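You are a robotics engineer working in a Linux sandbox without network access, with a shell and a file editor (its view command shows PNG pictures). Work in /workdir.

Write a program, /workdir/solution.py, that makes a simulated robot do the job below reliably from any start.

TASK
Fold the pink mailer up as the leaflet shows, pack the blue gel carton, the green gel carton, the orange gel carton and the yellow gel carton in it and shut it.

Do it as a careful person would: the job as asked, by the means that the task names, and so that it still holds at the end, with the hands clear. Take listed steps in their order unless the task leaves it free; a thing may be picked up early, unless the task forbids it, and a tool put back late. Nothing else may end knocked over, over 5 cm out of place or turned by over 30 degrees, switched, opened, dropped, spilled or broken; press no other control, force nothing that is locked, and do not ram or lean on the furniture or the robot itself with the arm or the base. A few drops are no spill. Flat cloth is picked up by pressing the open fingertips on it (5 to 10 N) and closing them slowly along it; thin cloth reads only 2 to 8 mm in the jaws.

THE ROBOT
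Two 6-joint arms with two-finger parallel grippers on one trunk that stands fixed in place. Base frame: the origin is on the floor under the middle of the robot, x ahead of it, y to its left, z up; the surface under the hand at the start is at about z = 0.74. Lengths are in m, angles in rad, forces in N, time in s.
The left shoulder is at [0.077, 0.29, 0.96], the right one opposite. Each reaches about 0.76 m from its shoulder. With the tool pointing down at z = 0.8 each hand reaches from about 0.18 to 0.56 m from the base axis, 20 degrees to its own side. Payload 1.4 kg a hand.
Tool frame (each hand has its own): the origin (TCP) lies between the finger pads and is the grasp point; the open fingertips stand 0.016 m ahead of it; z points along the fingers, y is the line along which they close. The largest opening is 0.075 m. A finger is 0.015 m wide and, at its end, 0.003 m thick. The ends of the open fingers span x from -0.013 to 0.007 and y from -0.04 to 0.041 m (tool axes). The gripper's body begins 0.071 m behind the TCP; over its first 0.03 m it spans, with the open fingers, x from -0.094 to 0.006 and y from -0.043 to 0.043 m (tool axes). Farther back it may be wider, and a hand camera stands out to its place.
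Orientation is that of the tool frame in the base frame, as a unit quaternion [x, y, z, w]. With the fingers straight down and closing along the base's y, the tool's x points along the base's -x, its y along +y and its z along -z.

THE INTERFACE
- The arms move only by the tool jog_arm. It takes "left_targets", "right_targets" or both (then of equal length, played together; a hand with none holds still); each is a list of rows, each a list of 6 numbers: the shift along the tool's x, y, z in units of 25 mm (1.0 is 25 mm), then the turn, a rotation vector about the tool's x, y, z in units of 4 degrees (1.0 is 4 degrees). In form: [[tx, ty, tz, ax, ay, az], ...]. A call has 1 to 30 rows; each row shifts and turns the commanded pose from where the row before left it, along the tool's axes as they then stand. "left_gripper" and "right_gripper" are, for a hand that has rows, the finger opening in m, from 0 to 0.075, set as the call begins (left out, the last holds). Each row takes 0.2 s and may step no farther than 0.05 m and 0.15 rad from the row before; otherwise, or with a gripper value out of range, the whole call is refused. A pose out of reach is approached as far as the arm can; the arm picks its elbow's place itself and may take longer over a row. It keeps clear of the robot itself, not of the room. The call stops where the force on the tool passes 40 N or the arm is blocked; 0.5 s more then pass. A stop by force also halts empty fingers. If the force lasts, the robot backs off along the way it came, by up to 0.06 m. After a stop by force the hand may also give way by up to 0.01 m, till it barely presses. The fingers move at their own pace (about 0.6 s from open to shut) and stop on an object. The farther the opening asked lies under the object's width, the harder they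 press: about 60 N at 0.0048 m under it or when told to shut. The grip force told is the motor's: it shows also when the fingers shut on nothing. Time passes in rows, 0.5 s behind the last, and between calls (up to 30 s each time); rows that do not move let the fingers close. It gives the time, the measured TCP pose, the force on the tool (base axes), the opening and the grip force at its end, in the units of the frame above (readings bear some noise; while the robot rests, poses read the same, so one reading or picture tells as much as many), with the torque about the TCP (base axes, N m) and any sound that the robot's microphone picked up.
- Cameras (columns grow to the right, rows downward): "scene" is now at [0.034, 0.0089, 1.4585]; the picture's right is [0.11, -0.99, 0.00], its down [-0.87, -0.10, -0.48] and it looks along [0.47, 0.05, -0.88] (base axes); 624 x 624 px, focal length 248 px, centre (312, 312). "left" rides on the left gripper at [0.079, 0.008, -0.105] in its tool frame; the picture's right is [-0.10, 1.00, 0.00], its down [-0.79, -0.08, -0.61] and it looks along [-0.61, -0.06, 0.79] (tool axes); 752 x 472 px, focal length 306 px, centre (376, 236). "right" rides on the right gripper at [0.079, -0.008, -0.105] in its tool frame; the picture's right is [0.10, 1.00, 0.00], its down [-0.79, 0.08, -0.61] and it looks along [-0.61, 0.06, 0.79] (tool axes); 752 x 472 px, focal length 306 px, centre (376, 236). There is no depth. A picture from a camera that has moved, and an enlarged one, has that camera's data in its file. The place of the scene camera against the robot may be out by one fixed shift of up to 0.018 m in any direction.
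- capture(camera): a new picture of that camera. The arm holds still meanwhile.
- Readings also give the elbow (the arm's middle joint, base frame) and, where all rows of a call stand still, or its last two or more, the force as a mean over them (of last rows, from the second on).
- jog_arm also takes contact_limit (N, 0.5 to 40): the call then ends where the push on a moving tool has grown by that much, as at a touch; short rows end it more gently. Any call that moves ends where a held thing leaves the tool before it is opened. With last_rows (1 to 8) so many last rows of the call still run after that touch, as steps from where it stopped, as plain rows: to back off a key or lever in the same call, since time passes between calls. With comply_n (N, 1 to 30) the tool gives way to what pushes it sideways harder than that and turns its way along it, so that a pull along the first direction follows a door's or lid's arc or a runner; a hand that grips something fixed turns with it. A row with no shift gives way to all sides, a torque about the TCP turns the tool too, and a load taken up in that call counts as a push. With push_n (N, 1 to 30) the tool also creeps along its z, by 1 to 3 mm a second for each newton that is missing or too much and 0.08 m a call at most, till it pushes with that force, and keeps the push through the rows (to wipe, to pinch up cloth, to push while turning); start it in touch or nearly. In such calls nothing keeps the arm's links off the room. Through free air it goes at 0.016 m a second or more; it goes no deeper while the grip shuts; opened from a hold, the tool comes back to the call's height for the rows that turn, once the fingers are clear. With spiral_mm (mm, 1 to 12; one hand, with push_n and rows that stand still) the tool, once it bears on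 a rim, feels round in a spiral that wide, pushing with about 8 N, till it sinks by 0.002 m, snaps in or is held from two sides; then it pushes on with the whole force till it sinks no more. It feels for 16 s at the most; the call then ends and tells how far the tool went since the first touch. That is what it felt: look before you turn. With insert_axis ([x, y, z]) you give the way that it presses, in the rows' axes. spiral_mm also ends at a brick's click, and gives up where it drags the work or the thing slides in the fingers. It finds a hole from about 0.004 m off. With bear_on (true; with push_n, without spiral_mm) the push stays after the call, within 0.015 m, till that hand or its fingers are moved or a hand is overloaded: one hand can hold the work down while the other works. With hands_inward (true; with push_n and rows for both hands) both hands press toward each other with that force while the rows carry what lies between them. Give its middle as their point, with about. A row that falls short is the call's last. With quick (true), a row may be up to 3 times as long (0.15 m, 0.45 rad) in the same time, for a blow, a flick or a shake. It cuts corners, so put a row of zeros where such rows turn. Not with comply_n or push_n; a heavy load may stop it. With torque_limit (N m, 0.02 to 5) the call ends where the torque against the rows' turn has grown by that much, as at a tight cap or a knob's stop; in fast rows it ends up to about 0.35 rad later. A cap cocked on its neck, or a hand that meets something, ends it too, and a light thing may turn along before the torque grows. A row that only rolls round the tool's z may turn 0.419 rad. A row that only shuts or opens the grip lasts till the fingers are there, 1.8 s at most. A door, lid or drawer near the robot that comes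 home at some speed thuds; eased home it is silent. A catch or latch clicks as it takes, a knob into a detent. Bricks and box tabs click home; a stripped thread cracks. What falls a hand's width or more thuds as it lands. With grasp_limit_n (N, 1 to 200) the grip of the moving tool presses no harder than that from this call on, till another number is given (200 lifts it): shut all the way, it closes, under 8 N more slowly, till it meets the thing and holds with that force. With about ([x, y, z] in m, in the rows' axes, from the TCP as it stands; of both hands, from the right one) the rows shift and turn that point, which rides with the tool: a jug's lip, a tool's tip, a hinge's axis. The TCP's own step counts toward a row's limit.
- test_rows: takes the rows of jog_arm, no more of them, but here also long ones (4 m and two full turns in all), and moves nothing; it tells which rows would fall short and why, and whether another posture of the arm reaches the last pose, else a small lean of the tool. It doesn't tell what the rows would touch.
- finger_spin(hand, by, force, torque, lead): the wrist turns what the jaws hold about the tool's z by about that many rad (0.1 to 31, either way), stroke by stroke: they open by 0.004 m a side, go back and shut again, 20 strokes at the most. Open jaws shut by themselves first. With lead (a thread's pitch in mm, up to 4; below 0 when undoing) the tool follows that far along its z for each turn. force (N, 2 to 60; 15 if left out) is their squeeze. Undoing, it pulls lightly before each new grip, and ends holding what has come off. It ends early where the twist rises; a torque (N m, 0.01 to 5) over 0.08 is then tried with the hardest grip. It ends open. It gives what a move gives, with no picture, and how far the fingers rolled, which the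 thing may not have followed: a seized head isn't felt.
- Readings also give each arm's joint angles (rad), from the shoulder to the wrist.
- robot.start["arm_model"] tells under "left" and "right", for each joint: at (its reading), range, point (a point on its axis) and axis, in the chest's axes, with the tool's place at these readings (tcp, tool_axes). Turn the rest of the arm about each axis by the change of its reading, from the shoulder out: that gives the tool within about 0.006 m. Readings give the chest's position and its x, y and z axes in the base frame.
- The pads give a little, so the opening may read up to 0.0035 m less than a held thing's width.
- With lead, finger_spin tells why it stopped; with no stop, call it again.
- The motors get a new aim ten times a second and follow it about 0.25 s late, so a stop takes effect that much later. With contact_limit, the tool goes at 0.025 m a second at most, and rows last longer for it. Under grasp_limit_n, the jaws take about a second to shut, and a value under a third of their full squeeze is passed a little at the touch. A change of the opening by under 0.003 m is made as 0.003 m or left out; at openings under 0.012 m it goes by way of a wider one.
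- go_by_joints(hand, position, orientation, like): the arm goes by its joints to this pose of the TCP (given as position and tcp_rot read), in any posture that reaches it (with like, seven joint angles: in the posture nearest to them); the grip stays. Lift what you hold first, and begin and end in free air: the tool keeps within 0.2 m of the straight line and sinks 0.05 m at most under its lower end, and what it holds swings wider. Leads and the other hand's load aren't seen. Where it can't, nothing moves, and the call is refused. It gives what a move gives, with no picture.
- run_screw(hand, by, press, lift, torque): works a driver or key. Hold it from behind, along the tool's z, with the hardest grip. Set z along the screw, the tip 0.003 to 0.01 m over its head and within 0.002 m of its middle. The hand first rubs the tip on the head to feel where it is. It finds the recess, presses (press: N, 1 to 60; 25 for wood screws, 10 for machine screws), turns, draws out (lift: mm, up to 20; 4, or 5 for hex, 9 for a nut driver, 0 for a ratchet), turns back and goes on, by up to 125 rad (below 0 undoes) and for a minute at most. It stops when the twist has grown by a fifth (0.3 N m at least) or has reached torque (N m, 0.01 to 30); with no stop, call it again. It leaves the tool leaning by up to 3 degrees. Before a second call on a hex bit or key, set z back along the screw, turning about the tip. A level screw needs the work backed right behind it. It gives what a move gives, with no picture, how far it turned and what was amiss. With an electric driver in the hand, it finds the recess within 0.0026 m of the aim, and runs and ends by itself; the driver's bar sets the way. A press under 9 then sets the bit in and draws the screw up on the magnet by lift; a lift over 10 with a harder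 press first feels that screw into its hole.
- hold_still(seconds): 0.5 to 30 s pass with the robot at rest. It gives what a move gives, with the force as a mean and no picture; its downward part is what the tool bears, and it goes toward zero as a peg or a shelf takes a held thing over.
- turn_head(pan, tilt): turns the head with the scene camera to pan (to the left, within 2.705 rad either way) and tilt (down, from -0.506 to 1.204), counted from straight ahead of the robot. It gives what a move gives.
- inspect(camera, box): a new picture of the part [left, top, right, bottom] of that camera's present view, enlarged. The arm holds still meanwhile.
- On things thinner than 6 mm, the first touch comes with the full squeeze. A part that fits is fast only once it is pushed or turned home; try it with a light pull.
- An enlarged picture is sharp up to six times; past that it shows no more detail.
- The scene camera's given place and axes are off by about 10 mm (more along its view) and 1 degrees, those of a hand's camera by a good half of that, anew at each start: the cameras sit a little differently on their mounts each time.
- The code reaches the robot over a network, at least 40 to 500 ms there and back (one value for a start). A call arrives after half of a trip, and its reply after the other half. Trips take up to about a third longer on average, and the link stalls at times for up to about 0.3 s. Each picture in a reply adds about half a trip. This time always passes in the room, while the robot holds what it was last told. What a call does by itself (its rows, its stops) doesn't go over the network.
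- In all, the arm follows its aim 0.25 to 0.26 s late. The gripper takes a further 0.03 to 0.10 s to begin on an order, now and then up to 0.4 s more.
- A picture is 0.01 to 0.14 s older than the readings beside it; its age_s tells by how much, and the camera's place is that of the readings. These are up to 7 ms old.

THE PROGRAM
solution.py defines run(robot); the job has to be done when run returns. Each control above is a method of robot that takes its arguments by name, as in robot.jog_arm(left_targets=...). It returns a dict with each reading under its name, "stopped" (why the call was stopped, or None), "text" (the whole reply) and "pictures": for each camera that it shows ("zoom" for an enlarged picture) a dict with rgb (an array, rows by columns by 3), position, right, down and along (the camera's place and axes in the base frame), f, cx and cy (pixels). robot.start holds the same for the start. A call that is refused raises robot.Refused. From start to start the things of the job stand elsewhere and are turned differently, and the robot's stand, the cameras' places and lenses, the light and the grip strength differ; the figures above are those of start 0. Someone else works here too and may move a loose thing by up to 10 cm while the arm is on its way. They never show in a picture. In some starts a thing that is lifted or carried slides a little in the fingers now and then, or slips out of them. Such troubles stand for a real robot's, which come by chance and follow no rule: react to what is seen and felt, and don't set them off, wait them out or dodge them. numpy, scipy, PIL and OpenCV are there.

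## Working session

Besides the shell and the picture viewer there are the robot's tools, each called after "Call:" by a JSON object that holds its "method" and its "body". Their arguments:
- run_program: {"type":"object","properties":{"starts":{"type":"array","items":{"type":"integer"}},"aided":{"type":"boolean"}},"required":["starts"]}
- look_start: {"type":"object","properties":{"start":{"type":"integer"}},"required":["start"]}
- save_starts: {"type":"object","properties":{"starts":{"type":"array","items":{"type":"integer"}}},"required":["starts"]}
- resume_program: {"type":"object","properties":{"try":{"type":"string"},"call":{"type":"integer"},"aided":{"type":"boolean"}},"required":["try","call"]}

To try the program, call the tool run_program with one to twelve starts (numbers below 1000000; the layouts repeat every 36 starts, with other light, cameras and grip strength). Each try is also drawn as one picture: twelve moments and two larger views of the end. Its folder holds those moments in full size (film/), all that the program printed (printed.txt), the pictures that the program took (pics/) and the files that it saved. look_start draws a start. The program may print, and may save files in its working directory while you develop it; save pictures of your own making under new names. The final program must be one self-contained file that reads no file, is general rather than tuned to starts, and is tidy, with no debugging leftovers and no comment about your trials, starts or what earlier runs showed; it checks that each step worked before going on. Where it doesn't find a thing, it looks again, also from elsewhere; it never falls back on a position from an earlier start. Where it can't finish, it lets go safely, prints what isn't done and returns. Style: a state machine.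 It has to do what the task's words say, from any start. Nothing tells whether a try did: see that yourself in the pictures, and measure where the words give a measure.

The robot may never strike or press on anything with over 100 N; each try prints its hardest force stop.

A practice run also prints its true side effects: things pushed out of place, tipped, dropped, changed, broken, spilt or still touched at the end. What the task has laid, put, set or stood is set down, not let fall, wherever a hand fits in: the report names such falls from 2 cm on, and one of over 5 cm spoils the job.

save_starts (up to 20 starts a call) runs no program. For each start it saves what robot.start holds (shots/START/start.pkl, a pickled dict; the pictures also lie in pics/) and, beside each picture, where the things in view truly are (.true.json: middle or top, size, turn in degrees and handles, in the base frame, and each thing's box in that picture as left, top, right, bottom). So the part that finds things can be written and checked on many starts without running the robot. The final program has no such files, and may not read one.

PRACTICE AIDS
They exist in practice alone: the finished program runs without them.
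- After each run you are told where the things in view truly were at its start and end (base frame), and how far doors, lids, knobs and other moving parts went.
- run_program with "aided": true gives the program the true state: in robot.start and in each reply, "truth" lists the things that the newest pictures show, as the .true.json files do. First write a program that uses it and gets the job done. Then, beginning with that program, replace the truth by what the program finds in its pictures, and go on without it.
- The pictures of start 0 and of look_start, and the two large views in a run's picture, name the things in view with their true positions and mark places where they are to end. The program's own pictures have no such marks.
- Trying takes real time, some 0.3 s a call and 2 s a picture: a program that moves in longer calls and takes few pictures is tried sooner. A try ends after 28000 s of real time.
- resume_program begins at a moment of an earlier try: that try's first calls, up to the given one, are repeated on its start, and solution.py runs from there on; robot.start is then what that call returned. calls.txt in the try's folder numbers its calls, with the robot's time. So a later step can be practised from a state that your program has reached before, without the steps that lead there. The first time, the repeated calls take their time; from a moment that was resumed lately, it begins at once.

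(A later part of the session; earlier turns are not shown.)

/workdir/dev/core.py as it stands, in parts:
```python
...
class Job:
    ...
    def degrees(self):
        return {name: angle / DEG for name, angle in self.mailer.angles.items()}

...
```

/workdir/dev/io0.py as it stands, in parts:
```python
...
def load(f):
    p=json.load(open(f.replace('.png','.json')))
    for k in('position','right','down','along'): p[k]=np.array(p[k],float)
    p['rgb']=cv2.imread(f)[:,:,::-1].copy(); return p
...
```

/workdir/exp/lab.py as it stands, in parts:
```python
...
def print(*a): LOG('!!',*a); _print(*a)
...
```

```bash
cd /workdir && awk '/^== pry ear/{f=1} /^## c398/{f=0} f' runs/075_start0/notes.txt | grep -v "check" | cut -c1-135 | sed -n 1,62p; grep -n "def back_track" -A32 src/37_moves.py; grep -n "^CAL" -A3 runs/075_start0/notes.txt | cut -c1-170
```

```text
== pry ear (left back ear) L 0.1 t466
   tip [-134.1  100.     1.4] z [ 0.4  2.6 -9.7] x [ 0.1 -9.7 -2.6]
 shut    l c207 gap 63.6 lag -4 -3 -2 rot -1 1 0 F -2 1 -17 | LFE=-1 | mv -1 -0 -0 
 roll    l c208 gap 57.1 lag -4 -3 -2 rot -1 1 0 F -1 -0 -11 | LBE=17 | mv -0 -1 -0 
 roll    l c209 gap 56.8 lag -1 -3 -2 rot -0 0 0 F -0 0 -8 | LBE=33 | mv -0 -1 -0 
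 roll    l c210 gap 56.6 lag 0 -2 -3 rot -0 -0 1 F 0 0 -8 | LBE=50 | mv -0 -1 -0 
 off     l c214 gap 56.3 lag -1 -0 -2 rot -0 0 -0 F 2 -1 2 | LBE=26 | mv -0 -1 -0 
## c216 pry ear (left back ear) L 0.1 -> LBE=26 | (341,140,20) moved 1 fit [ 0.2 -0.1 -0.5] 378/15
== raise back (left back ear) L 0.2 t517
   tip [-119.   118.1   24.3] z [ 5.  -1.  -8.6] x [-0.5 -9.9  0.9]
 pinch   l c226 gap 0.0 lag 0 -1 -1 rot -0 -0 0 F -0 0 1 | LFE=-1 LBE=9 | mv 2 -1 0 
!! Trouble in fold_walls: the fingers missed the card
## c231 raise back (left back ear) L 0.2 -> B=0 LBE=9 | (342,138,19) moved 2 fit [ 0.3 -0.1 -0.5] 368/14
== pry ear (left back ear) L 0.1 t545
   tip [-133.8  100.     2.8] z [-0.   2.6 -9.7] x [-0.  -9.7 -2.6]
 shut    l c245 gap 62.7 lag -4 -6 -2 rot -1 1 0 F -2 1 -16 | LFE=-1 | mv -0 -0 1 
 roll    l c246 gap 57.4 lag -4 -6 -2 rot -1 0 0 F -1 -0 -10 | LBE=26 | mv -0 -0 -0 
 roll    l c247 gap 57.1 lag -2 -5 -3 rot -1 -0 1 F 0 0 -8 | LBE=42 | mv -0 -0 -0 
 roll    l c248 gap 57.1 lag 0 -5 -4 rot -0 -1 1 F 1 0 -7 | LBE=59 | mv -0 -0 -0 
 off     l c252 gap 55.7 lag 0 -0 -0 rot 0 -0 -0 F 0 -1 1 | LBE=32 | mv -1 -1 -0 
## c254 pry ear (left back ear) L 0.1 -> LBE=32 | (340,139,19) moved 2 fit [-0.1  0.2 -0.4] 377/19
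== raise back (left back ear) L 0.2 t599
   tip [-114.5  123.1   16.5] z [ 5.  -1.  -8.6] x [-0.5 -9.9  0.9]
 pinch   l c264 gap 2.0 lag 5 0 5 rot -0 -1 0 F -0 0 -0 | LFE=-1 LBE=58 | mv 10 -2 1 
 at 4    l c265 gap 2.5 lag -5 2 -6 rot 1 2 -0 F 0 3 -5 | B=15 LBE=38 | mv 14 7 6 
 at 6    l c266 gap 2.8 lag -6 2 -6 rot 1 2 1 F -0 1 -3 | B=36 LBE=34 | mv 17 12 10 
 at 7    l c267 gap 2.8 lag -6 3 -5 rot 0 2 1 F 1 1 -4 | B=48 LBE=32 Lo=1 | mv 20 17 12 
 held    l c268 gap 2.8 lag -6 2 -5 rot 0 2 1 F 1 1 -5 |  | mv 20 17 12 
 at 11   l c269 gap 2.2 lag -0 -2 -0 rot -1 0 0 F -1 0 1 | B=25 LBE=20 | mv 6 -11 -1 
 off     l c271 gap 30.2 lag 0 -0 1 rot -0 0 0 F -2 -1 1 | B=21 LBE=31 | mv 6 -8 0 
## c273 raise back (left back ear) L 0.2 -> B=21 LBE=31 | (332,131,18) moved 12 fit [-2.3 -0.5 -0.5] 44/330
== fold back (left back ear) L 0.2 t649
   tip [-129.1   98.1   33. ] z [ 6.8 -4.6 -5.6] x [7.1 6.1 3.6]
!! Trouble in fold_walls: the mailer has been moved
## c282 fold back (left back ear) L 0.2 ->  | (332,131,18) moved 0 fit [-2.4 -0.5 -0.5] 44/330
== fold back (left back ear) L 0.2 t667
   tip [-129.1   98.1   33. ] z [ 6.8 -4.6 -5.6] x [7.1 6.1 3.6]
 pinch   l c292 gap 0.0 lag 1 -0 -0 rot -0 0 0 F -2 -0 1 | LFE=-1 LBE=25 | mv 13 -1 2 
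!! Trouble in fold_walls: the fingers missed the card
## c297 fold back (left back ear) L 0.2 -> B=21 LBE=25 | (333,116,20) moved 14 fit [-2.6 -1.6  0.2] 43/324
== fold back (left back ear) L 0.2 t695
   tip [-128.3   98.9   33.5] z [ 7.3 -4.2 -5.4] x [6.6 6.4 4. ]
 pinch   l c305 gap 0.0 lag -0 -1 0 rot 0 -0 0 F -1 -1 0 | LFE=-1 | mv 12 -1 3 
!! Trouble in fold_walls: the fingers missed the card
## c310 fold back (left back ear) L 0.2 -> B=21 LBE=25 | (333,103,22) moved 13 fit [-2.1 -1.9 -0.6] 45/320
== fold back (left back ear) L 0.2 t720
   tip [-128.3   98.9   33.5] z [ 7.3 -4.2 -5.4] x [6.6 6.4 4. ]
 pinch   l c320 gap 0.0 lag 0 -4 -1 rot -1 -0 0 F -1 -0 1 | LFE=-1 | mv 9 -4 3 
!! Trouble in fold_walls: the fingers missed the card
## c325 fold back (left back ear) L 0.2 -> B=21 LBE=25 | (331,91,25) moved 12 fit [-2.  -2.1  0.1] 47/310
== fold back (left back ear) L 0.3 t748
   tip [-137.1   94.2   31.4] z [ 7.3 -4.2 -5.3] x [6.6 6.4 4. ]
 pinch   l c335 gap 0.0 lag 1 1 1 rot -0 -0 0 F -2 -0 1 | LFE=-1 | mv 10 -4 3 
!! Trouble in fold_walls: the fingers missed the card
## c340 fold back (left back ear) L 0.3 -> B=21 LBE=25 | (330,79,28) moved 12 fit [-2.7 -1.4  0.1] 47/301
== drag to [360.  20.  10.] L 0.0 t775
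   tip [ 79.  -73.9  46.8] z [ 5.   1.4 -8.6] x [-8.7  0.8 -4.9]
 pinch   l c348 gap 2.0 lag 0 1 1 rot -0 -0 -0 F -1 -0 3 | F=71 RFE=-1 LFE=-1 | mv 0 -3 -1 
 dragged l c354 gap 30.0 lag -1 -2 -1 rot -0 0 0 F -1 -0 4 |  | mv -2 -5 0 
## c357 drag to [360.  20.  10.] L 0.0 -> F=72 | (355,21,10) moved 5 fit [-0.2 -0.   0. ] 66/237
== fold back (left back ear) L 0.1 t822
   tip [-141.1   70.1   43.5] z [ 6.4 -0.7 -7.7] x [-4.3 -8.6 -2.8]
224:def back_track(angles, side, lead, last):
225-    """The fingers pinch a back ear that stands off the table, and straighten it while they fold the back wall."""
226-    mailer, ear, bends = at_origin(angles), f'{SIDES[side]} back ear', np.arange(-20, 71, 10) * DEG
227-    edges = [(side * u, v) for u, v in ((142, 125), (151, 120), (159, 116), (167, 108), (167, 96))]
228-    slants = np.r_[32:60:4, 60:101:8] * DEG
229-    pinch, lead_in, bend = pinch_ways(ear, edges, (0, -1, 0), -side * slants, bends)
230-    shapes = [mailer.folded({'back': angle, ear: 0.0}) for angle in fold_angles(angles['back'] + lead, last)]
231-    costs = [np.where(bend > 4 * max(90 * DEG - shape.angles['back'], 0) + DEG, np.inf, 0.3 * bend ** 2)
232-             for shape in shapes]
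233-    stations = lead_in(mailer, shapes[0], shortfall(-abs(bend - angles[ear]), -15 * DEG, -45 * DEG))
234-    stations += wall_stations(shapes, 'back', pinch, ['back', ear], costs)
235-    return Track(stations, *stepping(len(bend), len(bends), 2), bend=bend)
236-
237-
238-def flap_names(side):
239-    return [f'{SIDES[side]} {part}' for part in ('outer', 'top', 'inner')]
240-
241-
242-def flap_ways(side):
243-    """Upright tools that close across a side flap, their places along it and their costs."""
244-    sign, lean, along = combinations([1, -1], np.arange(-40, 41, 8) * DEG, [-30.0, -20.0, -10.0, 0.0, 10.0])
245-    return jaw_axes(np.array([side, 0.0, 0.0]), -UP, sign, lean), along, lean ** 2
246-
247-
248-def under(mailer, name, out, along, axes):
249-    """Where a fingertip is when it touches the outside of a panel."""
250-    normal = mailer.way(name, UP)
251-    return mailer.point(name, panel_spot(name, out, along)) - normal * (BOARD / 2 + tip_reach(axes, normal))
252-
253-
254-def flap_shape(mailer, side, degrees):
255-    return mailer.folded(dict(zip(flap_names(side), np.array(degrees) * DEG)))
256-
2:CAL 10 / 10 off [-4.4 -2. ] [[0.3, 0.1, 0.4, 0.3, 0.2, 0.2], [1.1, 0.6, 1.4, 0.4, 0.3, 0.4]] camshift [ -6.6   4.7 -15.9]
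3-    [-0.3 -0.1  0.3  0.4  1.3 -2. ] [  76.8    6.9 -100.9]
4-    [-0.3  0.6 -0.4  1.5 -0.7 -2. ] [ 77.  -13.1 -97.1]
5-   cartons [[-6.0, -1.0], [-6.0, -2.0], [-4.0, -1.0], [-4.0, -2.0]]
--
13:CAL 26 / 26 off [-4.7 -2. ] [[1.2, 1.1, 1.0, 0.4, 0.3, 0.2], [1.3, 0.7, 1.8, 0.4, 0.4, 0.3]] camshift [ -6.9   4.1 -15.5]
14-    [-0.4 -0.1  0.4  0.4  1.1 -2.1] [  76.7    7.5 -100.9]
15-    [-0.3  0.3 -0.2  1.6 -0.7 -2. ] [ 76.9 -12.8 -96.4]
16-   cartons [[-6.0, -2.0], [-6.0, -2.0], [-6.0, -2.0], [-6.0, -2.0]]
```

```bash
cd /workdir && cat src/35_tracks.py; sed -n 1,135p src/37_moves.py
```

```text
# ---------------------------------------------------------------- tracks
# A track is a row of stations in the mailer's frame. Each station offers the same number of tool poses (ways); the
# planner picks one way for each station, changing between neighbouring ways only.

WANTED_JOINT_ROOM, LEAST_JOINT_ROOM, MOST_STRAIN = 0.3, 0.07, 0.16


def tool_grid():
    """Orientations of a tool that points down or aslant, and for each its neighbours."""
    ways = []
    for tilt in np.arange(0, 73, 12) * DEG:
        for heading in np.linspace(0, 2 * np.pi, max(1, round(28 * np.sin(tilt))), endpoint=False):
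            lean = turn(tilt * np.array([np.cos(heading), np.sin(heading), 0]))
            ways.append(lean @ about(2, np.arange(20) * np.pi / 10) @ about(1, np.pi))
    ways = np.concatenate(ways)
    quaternions = Rotation.from_matrix(ways).as_quat().astype('f4')
    nearness = abs(quaternions @ quaternions.T)
    neighbours = np.argsort(-nearness, axis=1)[:, :13]
    apart = 2 * np.arccos(np.minimum(np.take_along_axis(nearness, neighbours, 1), 1))
    return ways, neighbours, 3 * apart ** 2


GRID, GRID_NEIGHBOURS, GRID_STEP_COST = tool_grid()


def at_origin(angles):
    return Mailer.lying(0, 0, 0, angles)


def shortfall(value, wanted, least):
    """0 from the wanted value up, 1 at the least one and infinite below it."""
    return np.where(value >= least, (np.maximum(wanted - value, 0) / (wanted - least)) ** 2, np.inf)


class Station:
    """Tool poses to choose from, the mailer's shape meanwhile and the force that the fingertips are to exert."""

    def __init__(self, mailer, tips, axes, gap=0.0, touch=True, held=(), force=None, cost=0.0, spot=TIP):
        self.mailer, self.gap, self.touch, self.force = mailer, gap, touch, force
        self.axes, self.spot = axes, np.broadcast_to(spot, (len(axes), 3))
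        self.tcp = tips - axes @ TIP
        self.cost = cost + np.zeros(len(axes))
        self.allow_for([mailer], held)

    def allow_for(self, shapes, held=()):
        """Add what it costs that the hand comes near the card in any of some shapes."""
        ways = np.flatnonzero(np.isfinite(self.cost))
        room = [hand_room(shape, self.tcp[ways], self.axes[ways], self.gap, WANTED_ROOM, self.touch, held) for shape in shapes]
        self.cost[ways] += shortfall(np.min(room, axis=0), WANTED_ROOM, LEAST_ROOM)


class Plan:
    """One arm's way along a track."""

    def __init__(self, track, side, ways, q, cost):
        self.track, self.side, self.ways, self.q, self.cost = track, side, ways, q, cost

    def balls(self):
        return np.concatenate([arm_balls(q, self.side, station.gap) for q, station in zip(self.q, self.track.stations)])


class Track:
    def __init__(self, stations, neighbours=None, step_cost=None, **facts):
        count = len(stations[0].tcp)
        self.stations, self.facts = stations, facts
        self.neighbours = np.arange(count)[:, None] if neighbours is None else neighbours
        self.step_cost = np.zeros(self.neighbours.shape) if step_cost is None else step_cost
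        self.cost = self.pruned(np.array([station.cost for station in stations]))

    def pruned(self, cost):
        """The costs, with the ways ruled out that no chain through all stations uses."""
        for order in (range(len(cost)), range(len(cost) - 1, -1, -1)):
            for before, now in zip(order, order[1:]):
                cost[now][np.isinf(cost[before][self.neighbours]).all(1)] = np.inf
        return cost

    def solve(self, mailer, side, table, other=None):
        """The cheapest plan for one arm with the mailer where it lies (or, from a list, at each station), or None."""
        cost, postures = self.cost.copy(), np.zeros(self.cost.shape + (6,))
        mailers = mailer if isinstance(mailer, list) else [mailer] * len(cost)
        for k, (station, mailer) in enumerate(zip(self.stations, mailers)):
            ways = np.flatnonzero(np.isfinite(cost[k] + (cost[k - 1][self.neighbours].min(1) if k else 0)))
            postures[k, ways] = joints_for(station.tcp[ways] @ mailer.axes.T + mailer.place * (1, 1, 0),
                                           mailer.axes @ station.axes[ways], side)
            cost[k] += shortfall(joint_room(postures[k]), WANTED_JOINT_ROOM, LEAST_JOINT_ROOM)
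            if np.isinf(cost[k]).all():
                return None
        cost = self.pruned(cost)
        checked = np.zeros(cost.shape, bool)
        for breadth in (0.3, 1.0, 3.0, np.inf):
            through, ways = self.cheapest(cost)
            if ways is None or checked[np.arange(len(ways)), ways].all():
                break
            for k, station in enumerate(self.stations):
                new = np.flatnonzero(~checked[k] & (through[k] < through[k].min() + breadth))
                if len(new):
                    cost[k, new] += self.arm_cost(station, new, Scene(mailers[k], table, other), side, postures[k, new])
                    checked[k, new] = True
        through, ways = self.cheapest(cost)
        if ways is None:
            return None
        return Plan(self, side, ways, postures[np.arange(len(ways)), ways], through[0].min() / len(ways))

    @staticmethod
    def arm_cost(station, ways, scene, side, q):
        """What it costs that the arm comes near things, that a push comes near its limits or the table's edge."""
        shape = scene.mailer.folded(station.mailer.angles)
        room = np.minimum(scene.outer_room(q, side, station.gap, WANTED_ROOM),
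                          card_room(shape, link_balls(arm_chain(q, side)[0]), WANTED_ROOM).min(1))
        cost = shortfall(room, WANTED_ROOM, LEAST_ROOM)
        if station.force is not None:
            command = q + spot_rates(q, side, station.spot[ways, None]) @ (shape.axes @ station.force) / STIFFNESS
            cost += shortfall(joint_room(command), 0.1, 0.04) + shortfall(-abs(command - q).max(1), -0.07, -MOST_STRAIN)
            cost += shortfall(trunk_room(placed(hand_balls(station.gap), *tool_pose(command, side))), WANTED_ROOM, LEAST_ROOM)
            if station.force[2] < -4:
                tcp, axes = tool_pose(q, side)
                tips = tcp + apply(axes, TIP + np.outer([-0.5, 0.5], (0, station.gap, 0))[:, None])
                spots = np.where(tips[..., 2:] < TABLE + 10, tips, tcp + apply(axes, station.spot[ways]))
                cost += shortfall(scene.table.support(spots).min(0), 25.0, 6.0)
        return cost

    def cheapest(self, cost):
        """The cost of the best chain through each way of each station, and the best chain."""
        ahead, behind = cost.copy(), cost.copy()
        for k in range(1, len(cost)):
            behind[k] += (behind[k - 1][self.neighbours] + self.step_cost).min(1)
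            ahead[-1 - k] += (ahead[-k][self.neighbours] + self.step_cost).min(1)
        if np.isinf(ahead[0]).all():
            return None, None
        ways = [ahead[0].argmin()]
        for k in range(1, len(cost)):
            near = self.neighbours[ways[-1]]
            ways.append(near[(ahead[k][near] + self.step_cost[ways[-1]]).argmin()])
        return ahead + behind - np.where(np.isinf(cost), 0, cost), np.array(ways)


def solve_pair(work, hold, mailer, side, table):
    """Plans for a working arm and for the other arm, which holds the mailer down; None if they don't fit together."""
    first, holder = work.solve(mailer, side, table), hold.solve(mailer, -side, table)
    if not (first and holder):
        return None
    pairs = [(first, hold.solve(mailer, -side, table, first.balls()))]
    if not pairs[0][1] or pairs[0][1].cost > holder.cost + 0.3:
        pairs.append((work.solve(mailer, side, table, holder.balls()), holder))
    return min((pair for pair in pairs if all(pair)), key=lambda pair: pair[0].cost + pair[1].cost, default=None)
# ---------------------------------------------------------------- the tracks of the single folds

OVERFOLD, STANDING = 140 * DEG, 60 * DEG
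HOLD_PRESS, CINCH_PRESS, SEAT_PRESS, DRAG_PRESS, DRAG_GAP = 18.0, 11.0, 15.0, 7.0, 72.0
FINGER_BACK = np.array([-30.0, 0.0, -16.0])
CREASE = 1.3
PRY_BACK, PINCH_DEPTH = 4.0, 18.0


def kept(angle):
    """The angle that a crease springs back to from a fold."""
    return 0.64 * (angle - 10 * DEG)


def combinations(*choices):
    return [column.ravel() for column in np.meshgrid(*choices, indexing='ij')]


def tip_reach(axes, normal):
    """How far a fingertip stands out from its middle in some direction."""
    x, y, z = np.moveaxis(normal @ axes, -1, 0)
    return (5.0 * abs(x) + 1.5 * abs(y) + 1.5 * (1 + z))[..., None]


def on_outside(mailer, name, flat, axes):
    """Where the shut fingertips are when they lie at a point behind a panel and the fingers touch its face or edge.

    Also gives how far the tips then stand off the panel.
    """
    panel, balls = PANELS[name], hand_balls(0, FINE_FINGER)[:2 * len(FINE_FINGER)]
    local = np.reshape(flat, (-1, 1, 3)) + (balls[:, :3] - TIP) @ np.swapaxes(mailer.frames[name][1].T @ axes, -1, -2)
    beyond = np.maximum((local @ panel.normals.T - panel.offsets).max(-1), 0)
    radii = balls[:, 3]
    depth = np.where(beyond < radii, local[..., 2] + np.sqrt(np.maximum(radii ** 2 - beyond ** 2, 0)), 0).max(-1)
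    return mailer.point(name, flat - np.multiply.outer(depth + BOARD / 2, UP)), depth


def panel_spot(name, out, along):
    """The flat point of a panel that lies so far out from its crease and at that place along it."""
    panel = PANELS[name]
    return panel.hinge + np.multiply.outer(out, panel.outward) + np.multiply.outer(along, abs(panel.axis))


def jaw_axes(closing, pointing, sign, lean):
    """Tools that close along a line and, from pointing one way, lean about that line."""
    y = np.multiply.outer(sign, closing)
    z = np.multiply.outer(np.cos(lean), pointing) + np.multiply.outer(np.sin(lean), np.cross(closing, pointing))
    return np.stack([np.cross(y, z), y, z], -1)


def pry_press(squeeze, roll):
    """How hard the inner finger has to press; less once the rising panel keeps it from sliding."""
    return (squeeze + 2.5) * np.interp(roll, [20 * DEG, 45 * DEG], [1.0, 0.72])


def pry_track(angles, name, length, places, top, squeeze=20.0):
    """One finger presses the parent just behind the crease, the other takes the edge, and the hand rolls over."""
    mailer, panel, rest = at_origin(angles), PANELS[name], angles.get(name, 0.0)
    sign, lean, along = combinations([1, -1], np.arange(-30, 31, 7.5) * DEG, places)
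    axes = jaw_axes(panel.outward, -UP, sign, lean)
    width = length * np.cos(rest) + BOARD / 2 * np.sin(rest) + PRY_BACK
    anchor = panel_spot(name, -PRY_BACK, along) + UP * (TABLE + BOARD + 5.5 * abs(np.sin(lean))[:, None])
    held = [other for other in PANELS if name in (other, PANELS[other].parent) and other != 'lid']

    def station(roll, angle, gap, back=0.0, **more):
        rolled = turn(roll * panel.axis)
        return Station(mailer.folded({name: angle}), anchor + rolled @ (panel.outward * gap / 2 + UP * back),
                       rolled @ axes, gap, held=held, **more)

    level = -BOARD / width if rest < 5 * DEG else 0.0
    stations = [station(level, rest, width + 4, 30 + 2 * length * np.sin(rest), touch=False, cost=8 * lean ** 2),
                station(level, rest, width + 4, 3)]
    inner = np.outer(sign, (0, -width / 2, 0))
    stations += [station(roll, rest + roll - level, width, force=-UP * pry_press(squeeze, roll), spot=TIP + inner)
                 for roll in np.linspace(level, top, 6)]
    stations += [station(top, kept(rest + top), width + 4, back, touch=back < 10) for back in (2, 35)]
    return Track(stations, name=name, width=width, inner=inner, top=top, squeeze=squeeze)


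def hold_track(shapes, spots):
    """The shut fingers press on the base while the mailer takes some shapes."""
    ways = GRID[(GRID[:, 2, 2] < -0.45) & (np.arange(len(GRID)) % 2 == 0)]
    axes = np.tile(ways, (len(spots), 1, 1))
    tips = np.repeat([(u, v, TABLE + BOARD) for u, v in spots], len(ways), 0) + UP * tip_reach(axes, UP)
    pressing = Station(shapes[0], tips, axes, force=-UP * HOLD_PRESS)
    pressing.allow_for(shapes[1:])
    above = [Station(shape, tips + UP * 25, axes, touch=False) for shape in (shapes[0], shapes[-1])]
    return Track([above[0], Station(shapes[0], tips + UP * 2, axes), pressing, above[1]])


def ear_names(side):
    return [f'{SIDES[side]} {wall} ear' for wall in ('front', 'back')]


def cinch_track(angles, side):
    """The slanted backs of the open fingers press on two ears and close, which stands the front and back walls up."""
    mailer, ears, spots = at_origin(angles), ear_names(side), []
    for ear, end in zip(ears, (-1, 1)):
        edge = np.c_[np.array(EAR_SHAPE[3:5]) * (side, end), (0, 0)]
        spots.append(edge[0] + np.interp(44.0, end * mailer.point(ear, edge)[:, 1], (0, 1)) * (edge[1] - edge[0]))
    upright = {'front': 94 * DEG, 'back': 94 * DEG, **dict.fromkeys(ears, 92 * DEG)}
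    sign, lean, swing = combinations([1, -1], np.array([32, 36, 40]) * DEG, np.array([-8, 0, 8]) * DEG)
    stations = []
    for share in np.linspace(0, 1, 6):
        shape = mailer.folded({name: angles[name] + share * (angle - angles[name]) for name, angle in upright.items()})
        near, far = (shape.point(ear, spot) for ear, spot in zip(ears, spots))
        closing = unit((far - near) * (0, 1, 1))
        axes = about(2, swing) @ jaw_axes(closing, unit(closing * closing[2] - UP), sign, sign * lean)
        tips, gap = (near + far) / 2 + axes @ (TIP - FINGER_BACK), min(np.linalg.norm(far - near) - 14, 75.0)
        if not stations:
            stations = [Station(shape, tips + UP * 40, axes, gap, touch=False, cost=10 * (lean - 38 * DEG) ** 2 + 10 * swing ** 2),
                        Station(shape, tips + UP * 10, axes, gap, held=ears)]
        stations.append(Station(shape, tips, axes, gap, held=ears, force=-UP * CINCH_PRESS, spot=FINGER_BACK))
    return Track(stations + [Station(shape, tips + UP * 45, axes, gap, touch=False)])


def free_track(stations, **facts):
    return Track(stations, GRID_NEIGHBOURS, GRID_STEP_COST, **facts)


def push_station(mailer, name, spot, moments=None, away=0.0, back=0.0, deepest=14.0):
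    """The shut fingers touch the outside of a panel and bend some creases, or stand away from it or drawn back."""
    tips, depth = on_outside(mailer, name, spot, GRID)
    force = np.zeros(3)
    if moments:
        rates = [np.cross(mailer.way(crease, PANELS[crease].axis), mailer.point(name, spot) - mailer.point(crease, PANELS[crease].hinge))
                 for crease in moments]
        force = np.linalg.lstsq(rates, list(moments.values()), rcond=None)[0]
        force = force if len(moments) > 1 else mailer.way(name, UP) * (force @ force) / (force @ mailer.way(name, UP) + 1e-9)
    return Station(mailer, tips - away * mailer.way(name, UP) - back * GRID[:, :, 2], GRID, touch=not back, force=force,
                   held=[] if away else [name], cost=0.3 * shortfall(-depth, -0.4 * deepest, -deepest))


def stroke_stations(shapes, name, spots, moments, deepest=14.0):
    """The shut fingers come to a panel, push it through some shapes and go away."""
```

```bash
cd /workdir && cat dev/mont.py; ls runs/075_start0/pics | grep -E "^(21[6-9]|23[1-4]|25[4-7]|27[3-6]|29[7-9]|35[7-9]).*png"; python3 - <<'E'
import pickle,numpy as np
m=pickle.load(open('runs/075_start0/meta.pkl','rb'))
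for l in m['looks'][4:12]:
    print(l['call'],l['wide'],l['zoom'],{k:(round(np.degrees(v)),l['when'][k]) for k,v in l['true'].items() if k in('back','left back ear','front','lid')},l['pose']['centre'],l['pose']['yaw'])
E
```

```text
import sys,glob
from PIL import Image,ImageDraw
run=sorted(glob.glob(f'/workdir/runs/{sys.argv[1]}*'))[-1]
pat=sys.argv[2] if len(sys.argv)>2 else 'zoom'
w=int(sys.argv[3]) if len(sys.argv)>3 else 500
fs=[f for f in sorted(glob.glob(run+'/pics/*.png')) if any(p in f.split('/')[-1] for p in pat.split(',')) and '000_' not in f]
if len(sys.argv)>4: fs=eval('fs['+sys.argv[4]+']')
n=max(1,min(len(fs),1600//w)); ims=[Image.open(f) for f in fs]
h=max(int(i.height*w/i.width) for i in ims)
W=Image.new('RGB',(w*n,h*((len(fs)+n-1)//n)))
for i,(f,im) in enumerate(zip(fs,ims)):
    im=im.resize((w,int(im.height*w/im.width)),Image.LANCZOS); ImageDraw.Draw(im).text((3,3),f.split('/')[-1][:-4],fill=(0,0,255)); W.paste(im,(w*(i%n),h*(i//n)))
W.save('/workdir/pics/a.png')
216 217 218 {'front': (81, 214), 'back': (0, 214), 'lid': (0, 214), 'left back ear': (26, 218)} [0.346, 0.142, 0.742] -70.0
231 232 233 {'front': (81, 229), 'back': (0, 229), 'lid': (0, 229), 'left back ear': (9, 233)} [0.346, 0.14, 0.742] -70.0
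254 255 256 {'front': (81, 252), 'back': (0, 252), 'lid': (0, 252), 'left back ear': (32, 256)} [0.345, 0.141, 0.742] -71.0
273 274 275 {'front': (81, 275), 'back': (21, 271), 'lid': (0, 271), 'left back ear': (31, 275)} [0.339, 0.133, 0.766] -71.0
282 283 284 {'front': (81, 284), 'back': (21, 280), 'lid': (0, 280), 'left back ear': (31, 284)} [0.339, 0.133, 0.766] -71.0
297 298 299 {'front': (81, 295), 'back': (21, 295), 'lid': (0, 295), 'left back ear': (25, 299)} [0.34, 0.12, 0.766] -70.0
310 311 312 {'front': (81, 308), 'back': (21, 308), 'lid': (0, 308), 'left back ear': (25, 312)} [0.34, 0.107, 0.766] -67.0
325 326 327 {'front': (81, 323), 'back': (21, 323), 'lid': (0, 323), 'left back ear': (25, 327)} [0.338, 0.095, 0.766] -65.0
```

```bash
cd /workdir && ls runs/075_start0/pics/*zoom.png | sed 's/.*\///; s/_zoom.png//' | sort -n | tr '\n' ' ' | cut -c1-300; python3 - <<'E'
import pickle
from PIL import Image
import glob,os
m=pickle.load(open('runs/075_start0/meta.pkl','rb'))
fs=sorted(glob.glob('runs/075_start0/pics/*.png'),key=lambda f:int(os.path.basename(f).split('_')[0]))
# pair each wide picture with the zoom after it
pairs=[fs[i+1] for i,f in enumerate(fs[:-1]) if f.endswith('scene.png') and fs[i+1].endswith('zoom.png')]
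print(len(pairs),len(m['looks']),[os.path.basename(p)[:-9] for p in pairs[:20]])
E
```

```text
014 016 067 069 073 095 162 164 167 190 192 211 213 228 230 251 253 267 269 291 293 311 313 320 322 335 337 348 350 363 365 378 380 396 398 417 420 438 440 463 465 482 484 527 529 571 573 616 619 663 665 713 715 732 734 879 882 926 928 945 948 991 993 1026 1029 1071 1074 1116 1118 1122 1132 1145 114
80 52 ['014', '016', '069', '073', '095', '164', '167', '190', '211', '228', '251', '267', '291', '311', '320', '335', '348', '363', '378', '396']
```

```bash
cd /workdir && cat runs/075_start0/pics/311_zoom.json | tr -d '\n ' | cut -c1-500; echo; sed -n '250,256p;273,276p' runs/075_start0/calls.txt; python3 - <<'E'
from PIL import Image
ims=[Image.open('runs/075_start0/pics/%s_zoom.png'%n).resize((500,500)) for n in('291','311','335')]
W=Image.new('RGB',(1500,500))
for i,m in enumerate(ims): W.paste(m,(500*i,0))
W.save('pics/a.png')
E
```

```text
{"position":[0.0415,0.0001,1.4649],"right":[0.0008,-1.0,0.0],"down":[-0.8416,-0.0007,-0.5401],"along":[0.5401,0.0004,-0.8416],"f":853.9,"cx":472.3,"cy":255.1,"age_s":0.134}

250 590.0 s jog_arm
251 591.3 s jog_arm
252 593.2 s jog_arm
253 597.6 s jog_arm
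254 598.8 s go_by_joints
255 599.3 s capture
256 599.8 s inspect
273 648.9 s go_by_joints
274 649.3 s capture
275 650.0 s inspect
276 655.4 s jog_arm
```

View /workdir/pics/a.png

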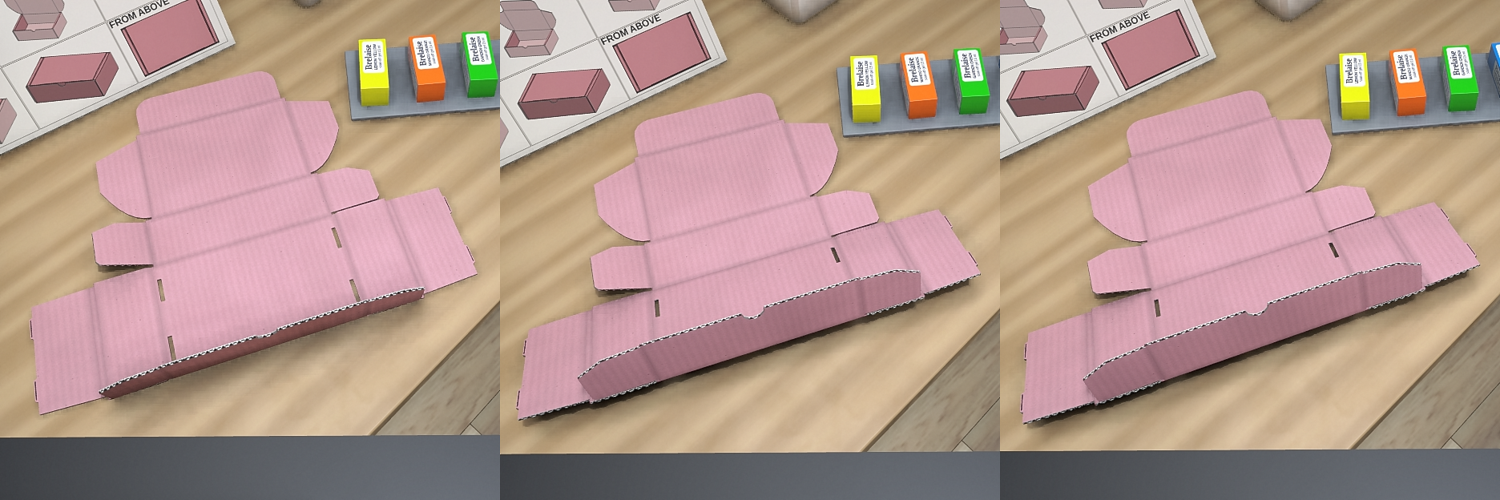

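```bash
cd /workdir && sed -n 135,223p src/37_moves.py; sed -n 338,356p src/37_moves.py; for r in 057 058 061; do awk '/^== raise back/{f=1} /^== (drag|pry side)/{f=0} f' runs/$r*/notes.txt | grep -v check | cut -c1-120; done
```

```text
    """The shut fingers come to a panel, push it through some shapes and go away."""
    return ([push_station(shapes[0], name, spots[0], away=16.0, back=25.0), push_station(shapes[0], name, spots[0], away=8.0)]
            + [push_station(*each[:1], name, *each[1:], deepest=deepest) for each in zip(shapes, spots, moments)]
            + [push_station(shapes[-1], name, spots[-1], away=10.0, back=25.0)])


def fold_angles(first, last):
    """The angles of a crease on the way to a fold and, in three steps, back to where it then rests."""
    return np.r_[np.linspace(first, last, 2 + int((last - first) / (14 * DEG))), np.linspace(last, kept(last), 4)[1:]]


def crease_moments(name, angles, rest):
    """The moment of a panel's crease while it goes through some angles; it grows no further once the crease gives."""
    outline, panel = PANELS[name].outline, PANELS[name]
    length = np.ptp(outline[abs((outline - panel.hinge) @ panel.outward) < 0.1] @ panel.axis)
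    most = np.maximum(np.maximum.accumulate(angles), rest / 0.64 + 10 * DEG)
    return CREASE * length * (angles - kept(most)) / (most - kept(most))


def ear_track(angles, name, last):
    """The shut fingers come in behind an ear, push it over and let it spring back.

    They slide down the ear as it turns inward, which keeps its wall from being pushed over.
    """
    mailer, wall, folds = at_origin(angles), PANELS[name].parent, fold_angles(angles[name], last)
    heights = np.interp(np.maximum.accumulate(folds), [70 * DEG, 130 * DEG, 150 * DEG], [34.0, 20.0, 16.0])
    spots = panel_spot(name, np.full(len(folds), 52.0), PANELS[wall].outward[1] * (HALF_DEPTH + heights))
    shapes = [mailer.folded({name: angle}) for angle in folds]
    stations = stroke_stations(shapes, name, spots, [{name: moment} for moment in crease_moments(name, folds, angles[name])])
    if wall == 'back':
        for station in stations:
            station.allow_for([station.mailer.folded({wall: angles[wall] + sway * DEG}) for sway in (-8, 8)], [name, wall])
    return free_track(stations)


def stepping(count, steps, reach=1):
    """Neighbours and their costs for ways whose last choice, one of some steps, may change from station to station."""
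    index = np.arange(count)[:, None]
    change = np.clip(index % steps + np.arange(-reach, reach + 1), 0, steps - 1) - index % steps
    return index + change, 0.02 * change ** 2


def pinch_ways(name, edges, pointing, slants, bends=(0.0,)):
    """Ways to pinch a panel by its faces, coming in over one of some edge points and bending its crease some more.

    Gives two functions of the mailer's shape: the fingertips and tools that pinch, and the stations that lead there.
    """
    panel, edges = PANELS[name], np.c_[edges, np.zeros(len(edges))]
    sign, slant, index, bend = combinations([1, -1], slants, np.arange(len(edges)), bends)
    grip = jaw_axes(UP, pointing, sign, slant)

    def pinch(shape, depth=PINCH_DEPTH):
        origin, axes = shape.frames[name]
        bent = axes @ turn(np.multiply.outer(bend, panel.axis))
        return origin + axes @ panel.hinge + apply(bent, edges[index] + depth * grip[:, :, 2] - panel.hinge), bent @ grip

    def lead_in(lying, pinched, cost=0.0):
        axes = pinch(pinched)[1]
        tips = lying.point(name, edges[index]) + PINCH_DEPTH * axes[:, :, 2] + 12 * sign[:, None] * axes[:, :, 1]
        return [Station(lying, tips - 40 * axes[:, :, 2], axes, 42.0, touch=False),
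                Station(lying, tips, axes, 42.0, cost=cost)]

    return pinch, lead_in, bend


def wall_stations(shapes, name, pinch, held, costs):
    """A pinched wall goes through some shapes; the hand presses the base on the table, which takes the crease's moment."""
    angles = np.array([shape.angles[name] for shape in shapes])
    moments = crease_moments(name, angles, 0.0)
    panel, stations = PANELS[name], []
    for shape, moment, cost in zip(shapes, moments, costs):
        tips, axes = pinch(shape)
        press = 3 + moment / 80
        along = np.outer(np.clip(tips[:, 0], -90, 90), (1, 0, 0))
        centre = shape.point('base', panel.hinge + along - moment / press * panel.outward)
        stations.append(Station(shape, tips, axes, BOARD, held=held, force=-UP * press, cost=cost,
                                spot=TIP + apply(np.swapaxes(axes, 1, 2), centre - tips)))
    return stations + [Station(shape, *pinch(shape), 30.0, held=held),
                       Station(shape, *pinch(shape, -30.0), 30.0, touch=False)]


def front_track(angles, lead, last):
    """The fingers come down over the edge of the front wall, pinch it and fold it over."""
    mailer, edges = at_origin(angles), [(u, -LID_AT) for u in (-80, -45, 45, 80)]
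    pinch, lead_in, _ = pinch_ways('front', edges, (0, 1, 0), np.arange(-60, 61, 10) * DEG)
    shapes = [mailer.folded({'front': angle}) for angle in fold_angles(angles['front'] + lead, last)]
    return Track(lead_in(mailer, shapes[0]) + wall_stations(shapes, 'front', pinch, ['front'], np.zeros(len(shapes))))


        if not stations:
            away, start = -shape.way(inner, UP), tips + across * gap / 2
            stations = [Station(shape, start + 15 * away - 30 * axes[:, :, 2], axes, gap, touch=False),
                        Station(shape, start + 8 * away, axes, gap)]
        if folds[0] > 65 or ahead > 0.5:
            gap = (BOARD / 2 + (tips.mean(0) - shape.point(outer, PANELS[outer].hinge)) @ normal) / -(across @ normal)
            prop = (3.9 * (folds[0] - 46) - push * (out + WALL * np.cos(sum(folds[1:]) * DEG))) / 58 * (push > 0)
        stations.append(Station(shape, tips + across * gap / 2, axes, gap, held=held, force=push * shape.way(inner, UP) + prop * normal))
    return Track(stations + seat_stations(mailer, side))


def pinch_drag(angles):
    """The fingers come down over the standing front wall and pinch it."""
    mailer, edges = at_origin(angles), [(u, -LID_AT) for u in (-70, -40, 40, 70)]
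    pinch = pinch_ways('front', edges, (0, 1, 0), np.arange(-50, 51, 10) * DEG)[0]
    return [Station(mailer, *pinch(mailer, -25.0), 30.0, touch=False), Station(mailer, *pinch(mailer), 30.0, held=['front']),
            Station(mailer, *pinch(mailer), BOARD, held=['front'])]


== raise back (left back ear) L 0.1 t437
   tip [-133.   111.6   23.5] z [ 7.4 -2.4 -6.2] x [-1.9 -9.7  1.6]
 pinch   l c235 gap 2.0 lag 0 -2 -0 rot -0 -0 0 F -0 -1 -0 | LFE=-1 LBE=39 | mv 1 -2 1
 at 4    l c236 gap 2.0 lag -3 -0 -4 rot -0 1 -0 F -0 2 -7 | B=24 | mv -0 -2 1
 at 6    l c237 gap 2.0 lag -3 1 -4 rot 1 1 -1 F -0 2 -7 | B=50 LBE=20 | mv -2 -2 -0
 at 7    l c238 gap 2.0 lag -4 1 -4 rot -0 1 -0 F 0 3 -8 | B=62 LBE=30 | mv -2 -2 -0
 held    l c240 gap 2.0 lag -4 0 -4 rot -0 1 -0 F 1 3 -8 |  | mv -3 -2 -0
 at 11   l c241 gap 2.0 lag -1 0 1 rot -0 -0 -0 F 2 -0 -1 | B=33 LBE=19 | mv -1 1 1
 off     l c243 gap 30.0 lag -1 -1 -0 rot 0 -0 -0 F -0 0 -1 | B=29 LBE=21 | mv -1 1 1
## c244 raise back (left back ear) L 0.1 -> B=32 LBE=21 | (325,182,20) moved 3 fit [ 1.3  1.2 -0.1] 261/95
== fold back (left back ear) L 0.1 t478
   tip [-128.    87.9   41.1] z [ 6.5 -2.6 -7.1] x [6.8 6.2 4. ]
 pinch   l c254 gap 2.0 lag 1 -5 4 rot -2 -1 1 F -0 0 -1 | F=81 B=47 LFE=-1 LBE=23 | mv -5 -24 -5
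 at 4    l c255 gap 2.2 lag 1 -5 3 rot -2 -1 1 F 1 2 -10 | B=72 LBE=9 | mv -10 -29 -9
 at 6    l c256 gap 2.0 lag -2 -7 2 rot -2 -0 -0 F 3 1 -12 | B=99 LBE=-10 | mv -11 -28 -10
 at 8    l c257 gap 2.0 lag -2 -6 -1 rot -1 0 -1 F 3 3 -9 | B=125 LBE=-12 | mv -6 -27 -10
 at 9    l c258 gap 2.0 lag -1 -6 -1 rot -1 0 -0 F 3 4 -10 | B=137 LBE=-15 | mv -2 -23 -8
 held    l c260 gap 2.0 lag -1 -6 -1 rot -1 0 -0 F 3 4 -10 |  | mv -2 -23 -8
 at 13   l c261 gap 2.0 lag 0 0 7 rot -1 -1 0 F 3 0 -4 | B=82 LBE=0 Lo=2 Lt=5 Li=1 | mv -6 -19 -9
 off     l c263 gap 30.0 lag -1 -0 -0 rot -0 -0 -0 F -1 -0 0 | B=78 Lo=0 Lt=1 | mv -8 -17 -8
## c264 fold back (left back ear) L 0.1 -> B=80 LBE=0 | (308,185,12) moved 17 fit [ 1.9  1.2 -0.5] 222/128
!! Trouble in fold_sides: stop
!! Not done: stopped in fold_sides; the mailer is not shut; cartons not packed: blue, green, orange, yellow.
== raise back (left back ear) L 0.1 t458
   tip [-123.3  115.6   21.9] z [ 6.2 -2.4 -7.4] x [-1.6 -9.7  1.9]
 pinch   l c233 gap 2.0 lag 2 -3 2 rot -1 -1 1 F 0 -1 -1 | LBE=48 Lw=1 | mv 8 -1 3
 at 4    l c234 gap 2.3 lag -2 -2 -2 rot -1 1 0 F 0 3 -8 | B=24 LBE=39 | mv 7 0 4
 at 6    l c235 gap 2.3 lag -2 -2 -2 rot -1 1 0 F 1 3 -7 | B=49 LBE=38 | mv 8 1 5
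 at 7    l c236 gap 2.3 lag -2 -3 -2 rot -1 0 0 F 1 4 -7 | B=61 | mv 8 1 5
 held    l c238 gap 2.0 lag -1 -3 -2 rot -1 0 0 F 1 4 -7 |  | mv 8 1 5
 at 11   l c239 gap 2.0 lag 1 0 2 rot -0 -1 0 F 0 -1 -1 | B=33 LBE=18 | mv 8 4 4
 off     l c241 gap 30.2 lag 1 0 0 rot -0 -0 -0 F -1 0 0 | B=29 LBE=21 | mv 8 4 4
## c243 raise back (left back ear) L 0.1 -> B=29 LBE=21 | (326,156,21) moved 7 fit [-2.   0.5 -2. ] 340/23
== fold back (left back ear) L 0.1 t501
   tip [-129.1   93.2   37.1] z [ 6.8 -3.8 -6.2] x [7.1 5.5 4.4]
 pinch   l c253 gap 2.0 lag 1 -3 1 rot -1 -0 0 F -2 0 0 | B=47 LBE=10 Lw=1 | mv 3 -9 1
 at 4    l c254 gap 2.3 lag -0 -2 -1 rot -0 1 -0 F -1 2 -7 | B=73 LBE=2 | mv 2 -8 0
 at 6    l c255 gap 2.0 lag -0 -5 -1 rot -1 -0 -0 F 1 1 -10 | B=100 LBE=-17 | mv 2 -8 0
 at 8    l c256 gap 2.0 lag -0 -6 -2 rot -1 1 -1 F -1 2 -6 | B=126 LBE=-19 | mv 3 -8 0
 at 9    l c257 gap 2.0 lag 1 -6 -2 rot -2 0 -0 F -1 2 -6 | B=138 | mv 5 -6 1
 held    l c259 gap 2.0 lag 1 -6 -2 rot -1 0 -0 F -1 1 -6 |  | mv 5 -6 1
 at 13   l c260 gap 2.0 lag 1 0 1 rot -0 -0 0 F 0 -1 -1 | B=83 LBE=-7 Lo=2 | mv 1 -5 -1
 off     l c262 gap 30.2 lag 0 -0 -1 rot -0 -0 0 F -2 -0 1 | B=79 LBE=-3 Lo=0 | mv 1 -4 -1
## c264 fold back (left back ear) L 0.1 -> B=79 LBE=-3 | (321,155,18) moved 5 fit [-1.8  0.9 -1.6] 339/19
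```

```bash
cd /workdir && awk '/^== pack blue/{f=1} /no carton/{f=0} f' runs/075_start0/notes.txt | cut -c1-130; sed -n 392,502p src/37_moves.py | awk '/^# ----/{f=1} f'; python3 - <<'E'
import pickle,numpy as np
m=pickle.load(open('runs/075_start0/meta.pkl','rb'))
for l in m['looks'][28:34]:
    print(l['call'],[(c,p[:2].round().tolist(),round(np.degrees(h))) for c,(p,h) in zip(l['colours'],l['cartons'])])
E
ls runs/075_start0/pics/*.png | sed 's/.*\///; s/.png//' | sort -n | awk -F_ '$1>1110 && $1<1200' | tr '\n' ' '
```

```text
== pack blue R 0.0 t2285
   tip [244.9 288.3  74.1] z [-1.7  5.5 -8.2] x [ 0.9 -8.2 -5.7]
   carton [ 659.7 -196.8  766. ] hand [-2.  -2.5] 2 true [ 1.5 -0.3] 1
   check 214 1
 grip    r c1081 gap 35.8 lag 0 -0 -2 rot 0 -0 -0 F 0 -1 1 |  | mv -0 -1 -0 
   check 132 2
 above   r c1090 gap 35.8 lag 1 -1 -0 rot -0 -1 0 F 0 0 1 |  | mv -0 -1 -0 
 down    r c1092 gap 35.8 lag 2 -2 1 rot -0 -0 -0 F -0 1 -3 |  | mv -0 -1 -0 
## c1096 pack blue R 0.0 ->  | (379,57,-2) moved 0 fit [ 1.  -0.1  0.1] 183/31
== pack yellow R 0.1 t2348
   tip [ 65.5 281.3  73.5] z [-4.7  5.  -7.3] x [ 6.7 -3.4 -6.6]
   carton [651.2 -27.2 766. ] hand [-0.1 -1.6] 1 true [ 2.3 -1. ] 1
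   check 213 1
 grip    r c1112 gap 36.1 lag -2 -2 2 rot -0 0 0 F -0 -0 0 |  | mv -0 -1 -0 
   check 101 1
 above   r c1122 gap 35.8 lag 4 -1 -4 rot -0 -0 -0 F 0 -0 1 |  | mv -0 -1 -0 
 down    r c1124 gap 35.8 lag 2 -0 0 rot -0 -0 -0 F -1 1 -1 |  | mv -0 -1 -0 
## c1129 pack yellow R 0.1 ->  | (379,57,-2) moved 0 fit [ 0.9 -0.3  0.2] 180/34
977 [('blue', [660.0, -197.0], 8), ('green', [653.0, -127.0], 3), ('orange', [646.0, -58.0], 186), ('yellow', [639.0, 12.0], 3)]
1022 [('blue', [660.0, -197.0], 8), ('green', [653.0, -127.0], 3), ('orange', [646.0, -58.0], 186), ('yellow', [639.0, 12.0], 3)]
1067 [('blue', [660.0, -197.0], 8), ('green', [653.0, -127.0], 3), ('orange', [646.0, -58.0], 186), ('yellow', [639.0, 12.0], 3)]
1096 [('green', [653.0, -129.0], 185), ('orange', [663.0, -83.0], 198), ('yellow', [651.0, -27.0], 52)]
1129 [('green', [653.0, -129.0], 5), ('orange', [662.0, -84.0], 200)]
1129 [('green', [653.0, -129.0], 185), ('orange', [663.0, -84.0], 18)]
1115_scene 1116_zoom 1117_scene 1118_zoom 1121_right 1122_zoom 1132_zoom 1144_scene 1145_zoom 1146_scene 1147_zoom 1148_zoom 1152_right 1153_zoom 1164_zoom 1177_scene 1178_zoom 1179_scene 1180_zoom 1181_zoom 1182_scene 1183_zoom 1184_scene 1185_zoom 1186_zoom 1187_scene 1188_zoom 1189_scene 1190_zoom 1191_zoom 1192_scene 1193_zoom 1194_scene 1195_zoom 1196_zoom 1197_scene 1198_zoom 1199_scene 
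```

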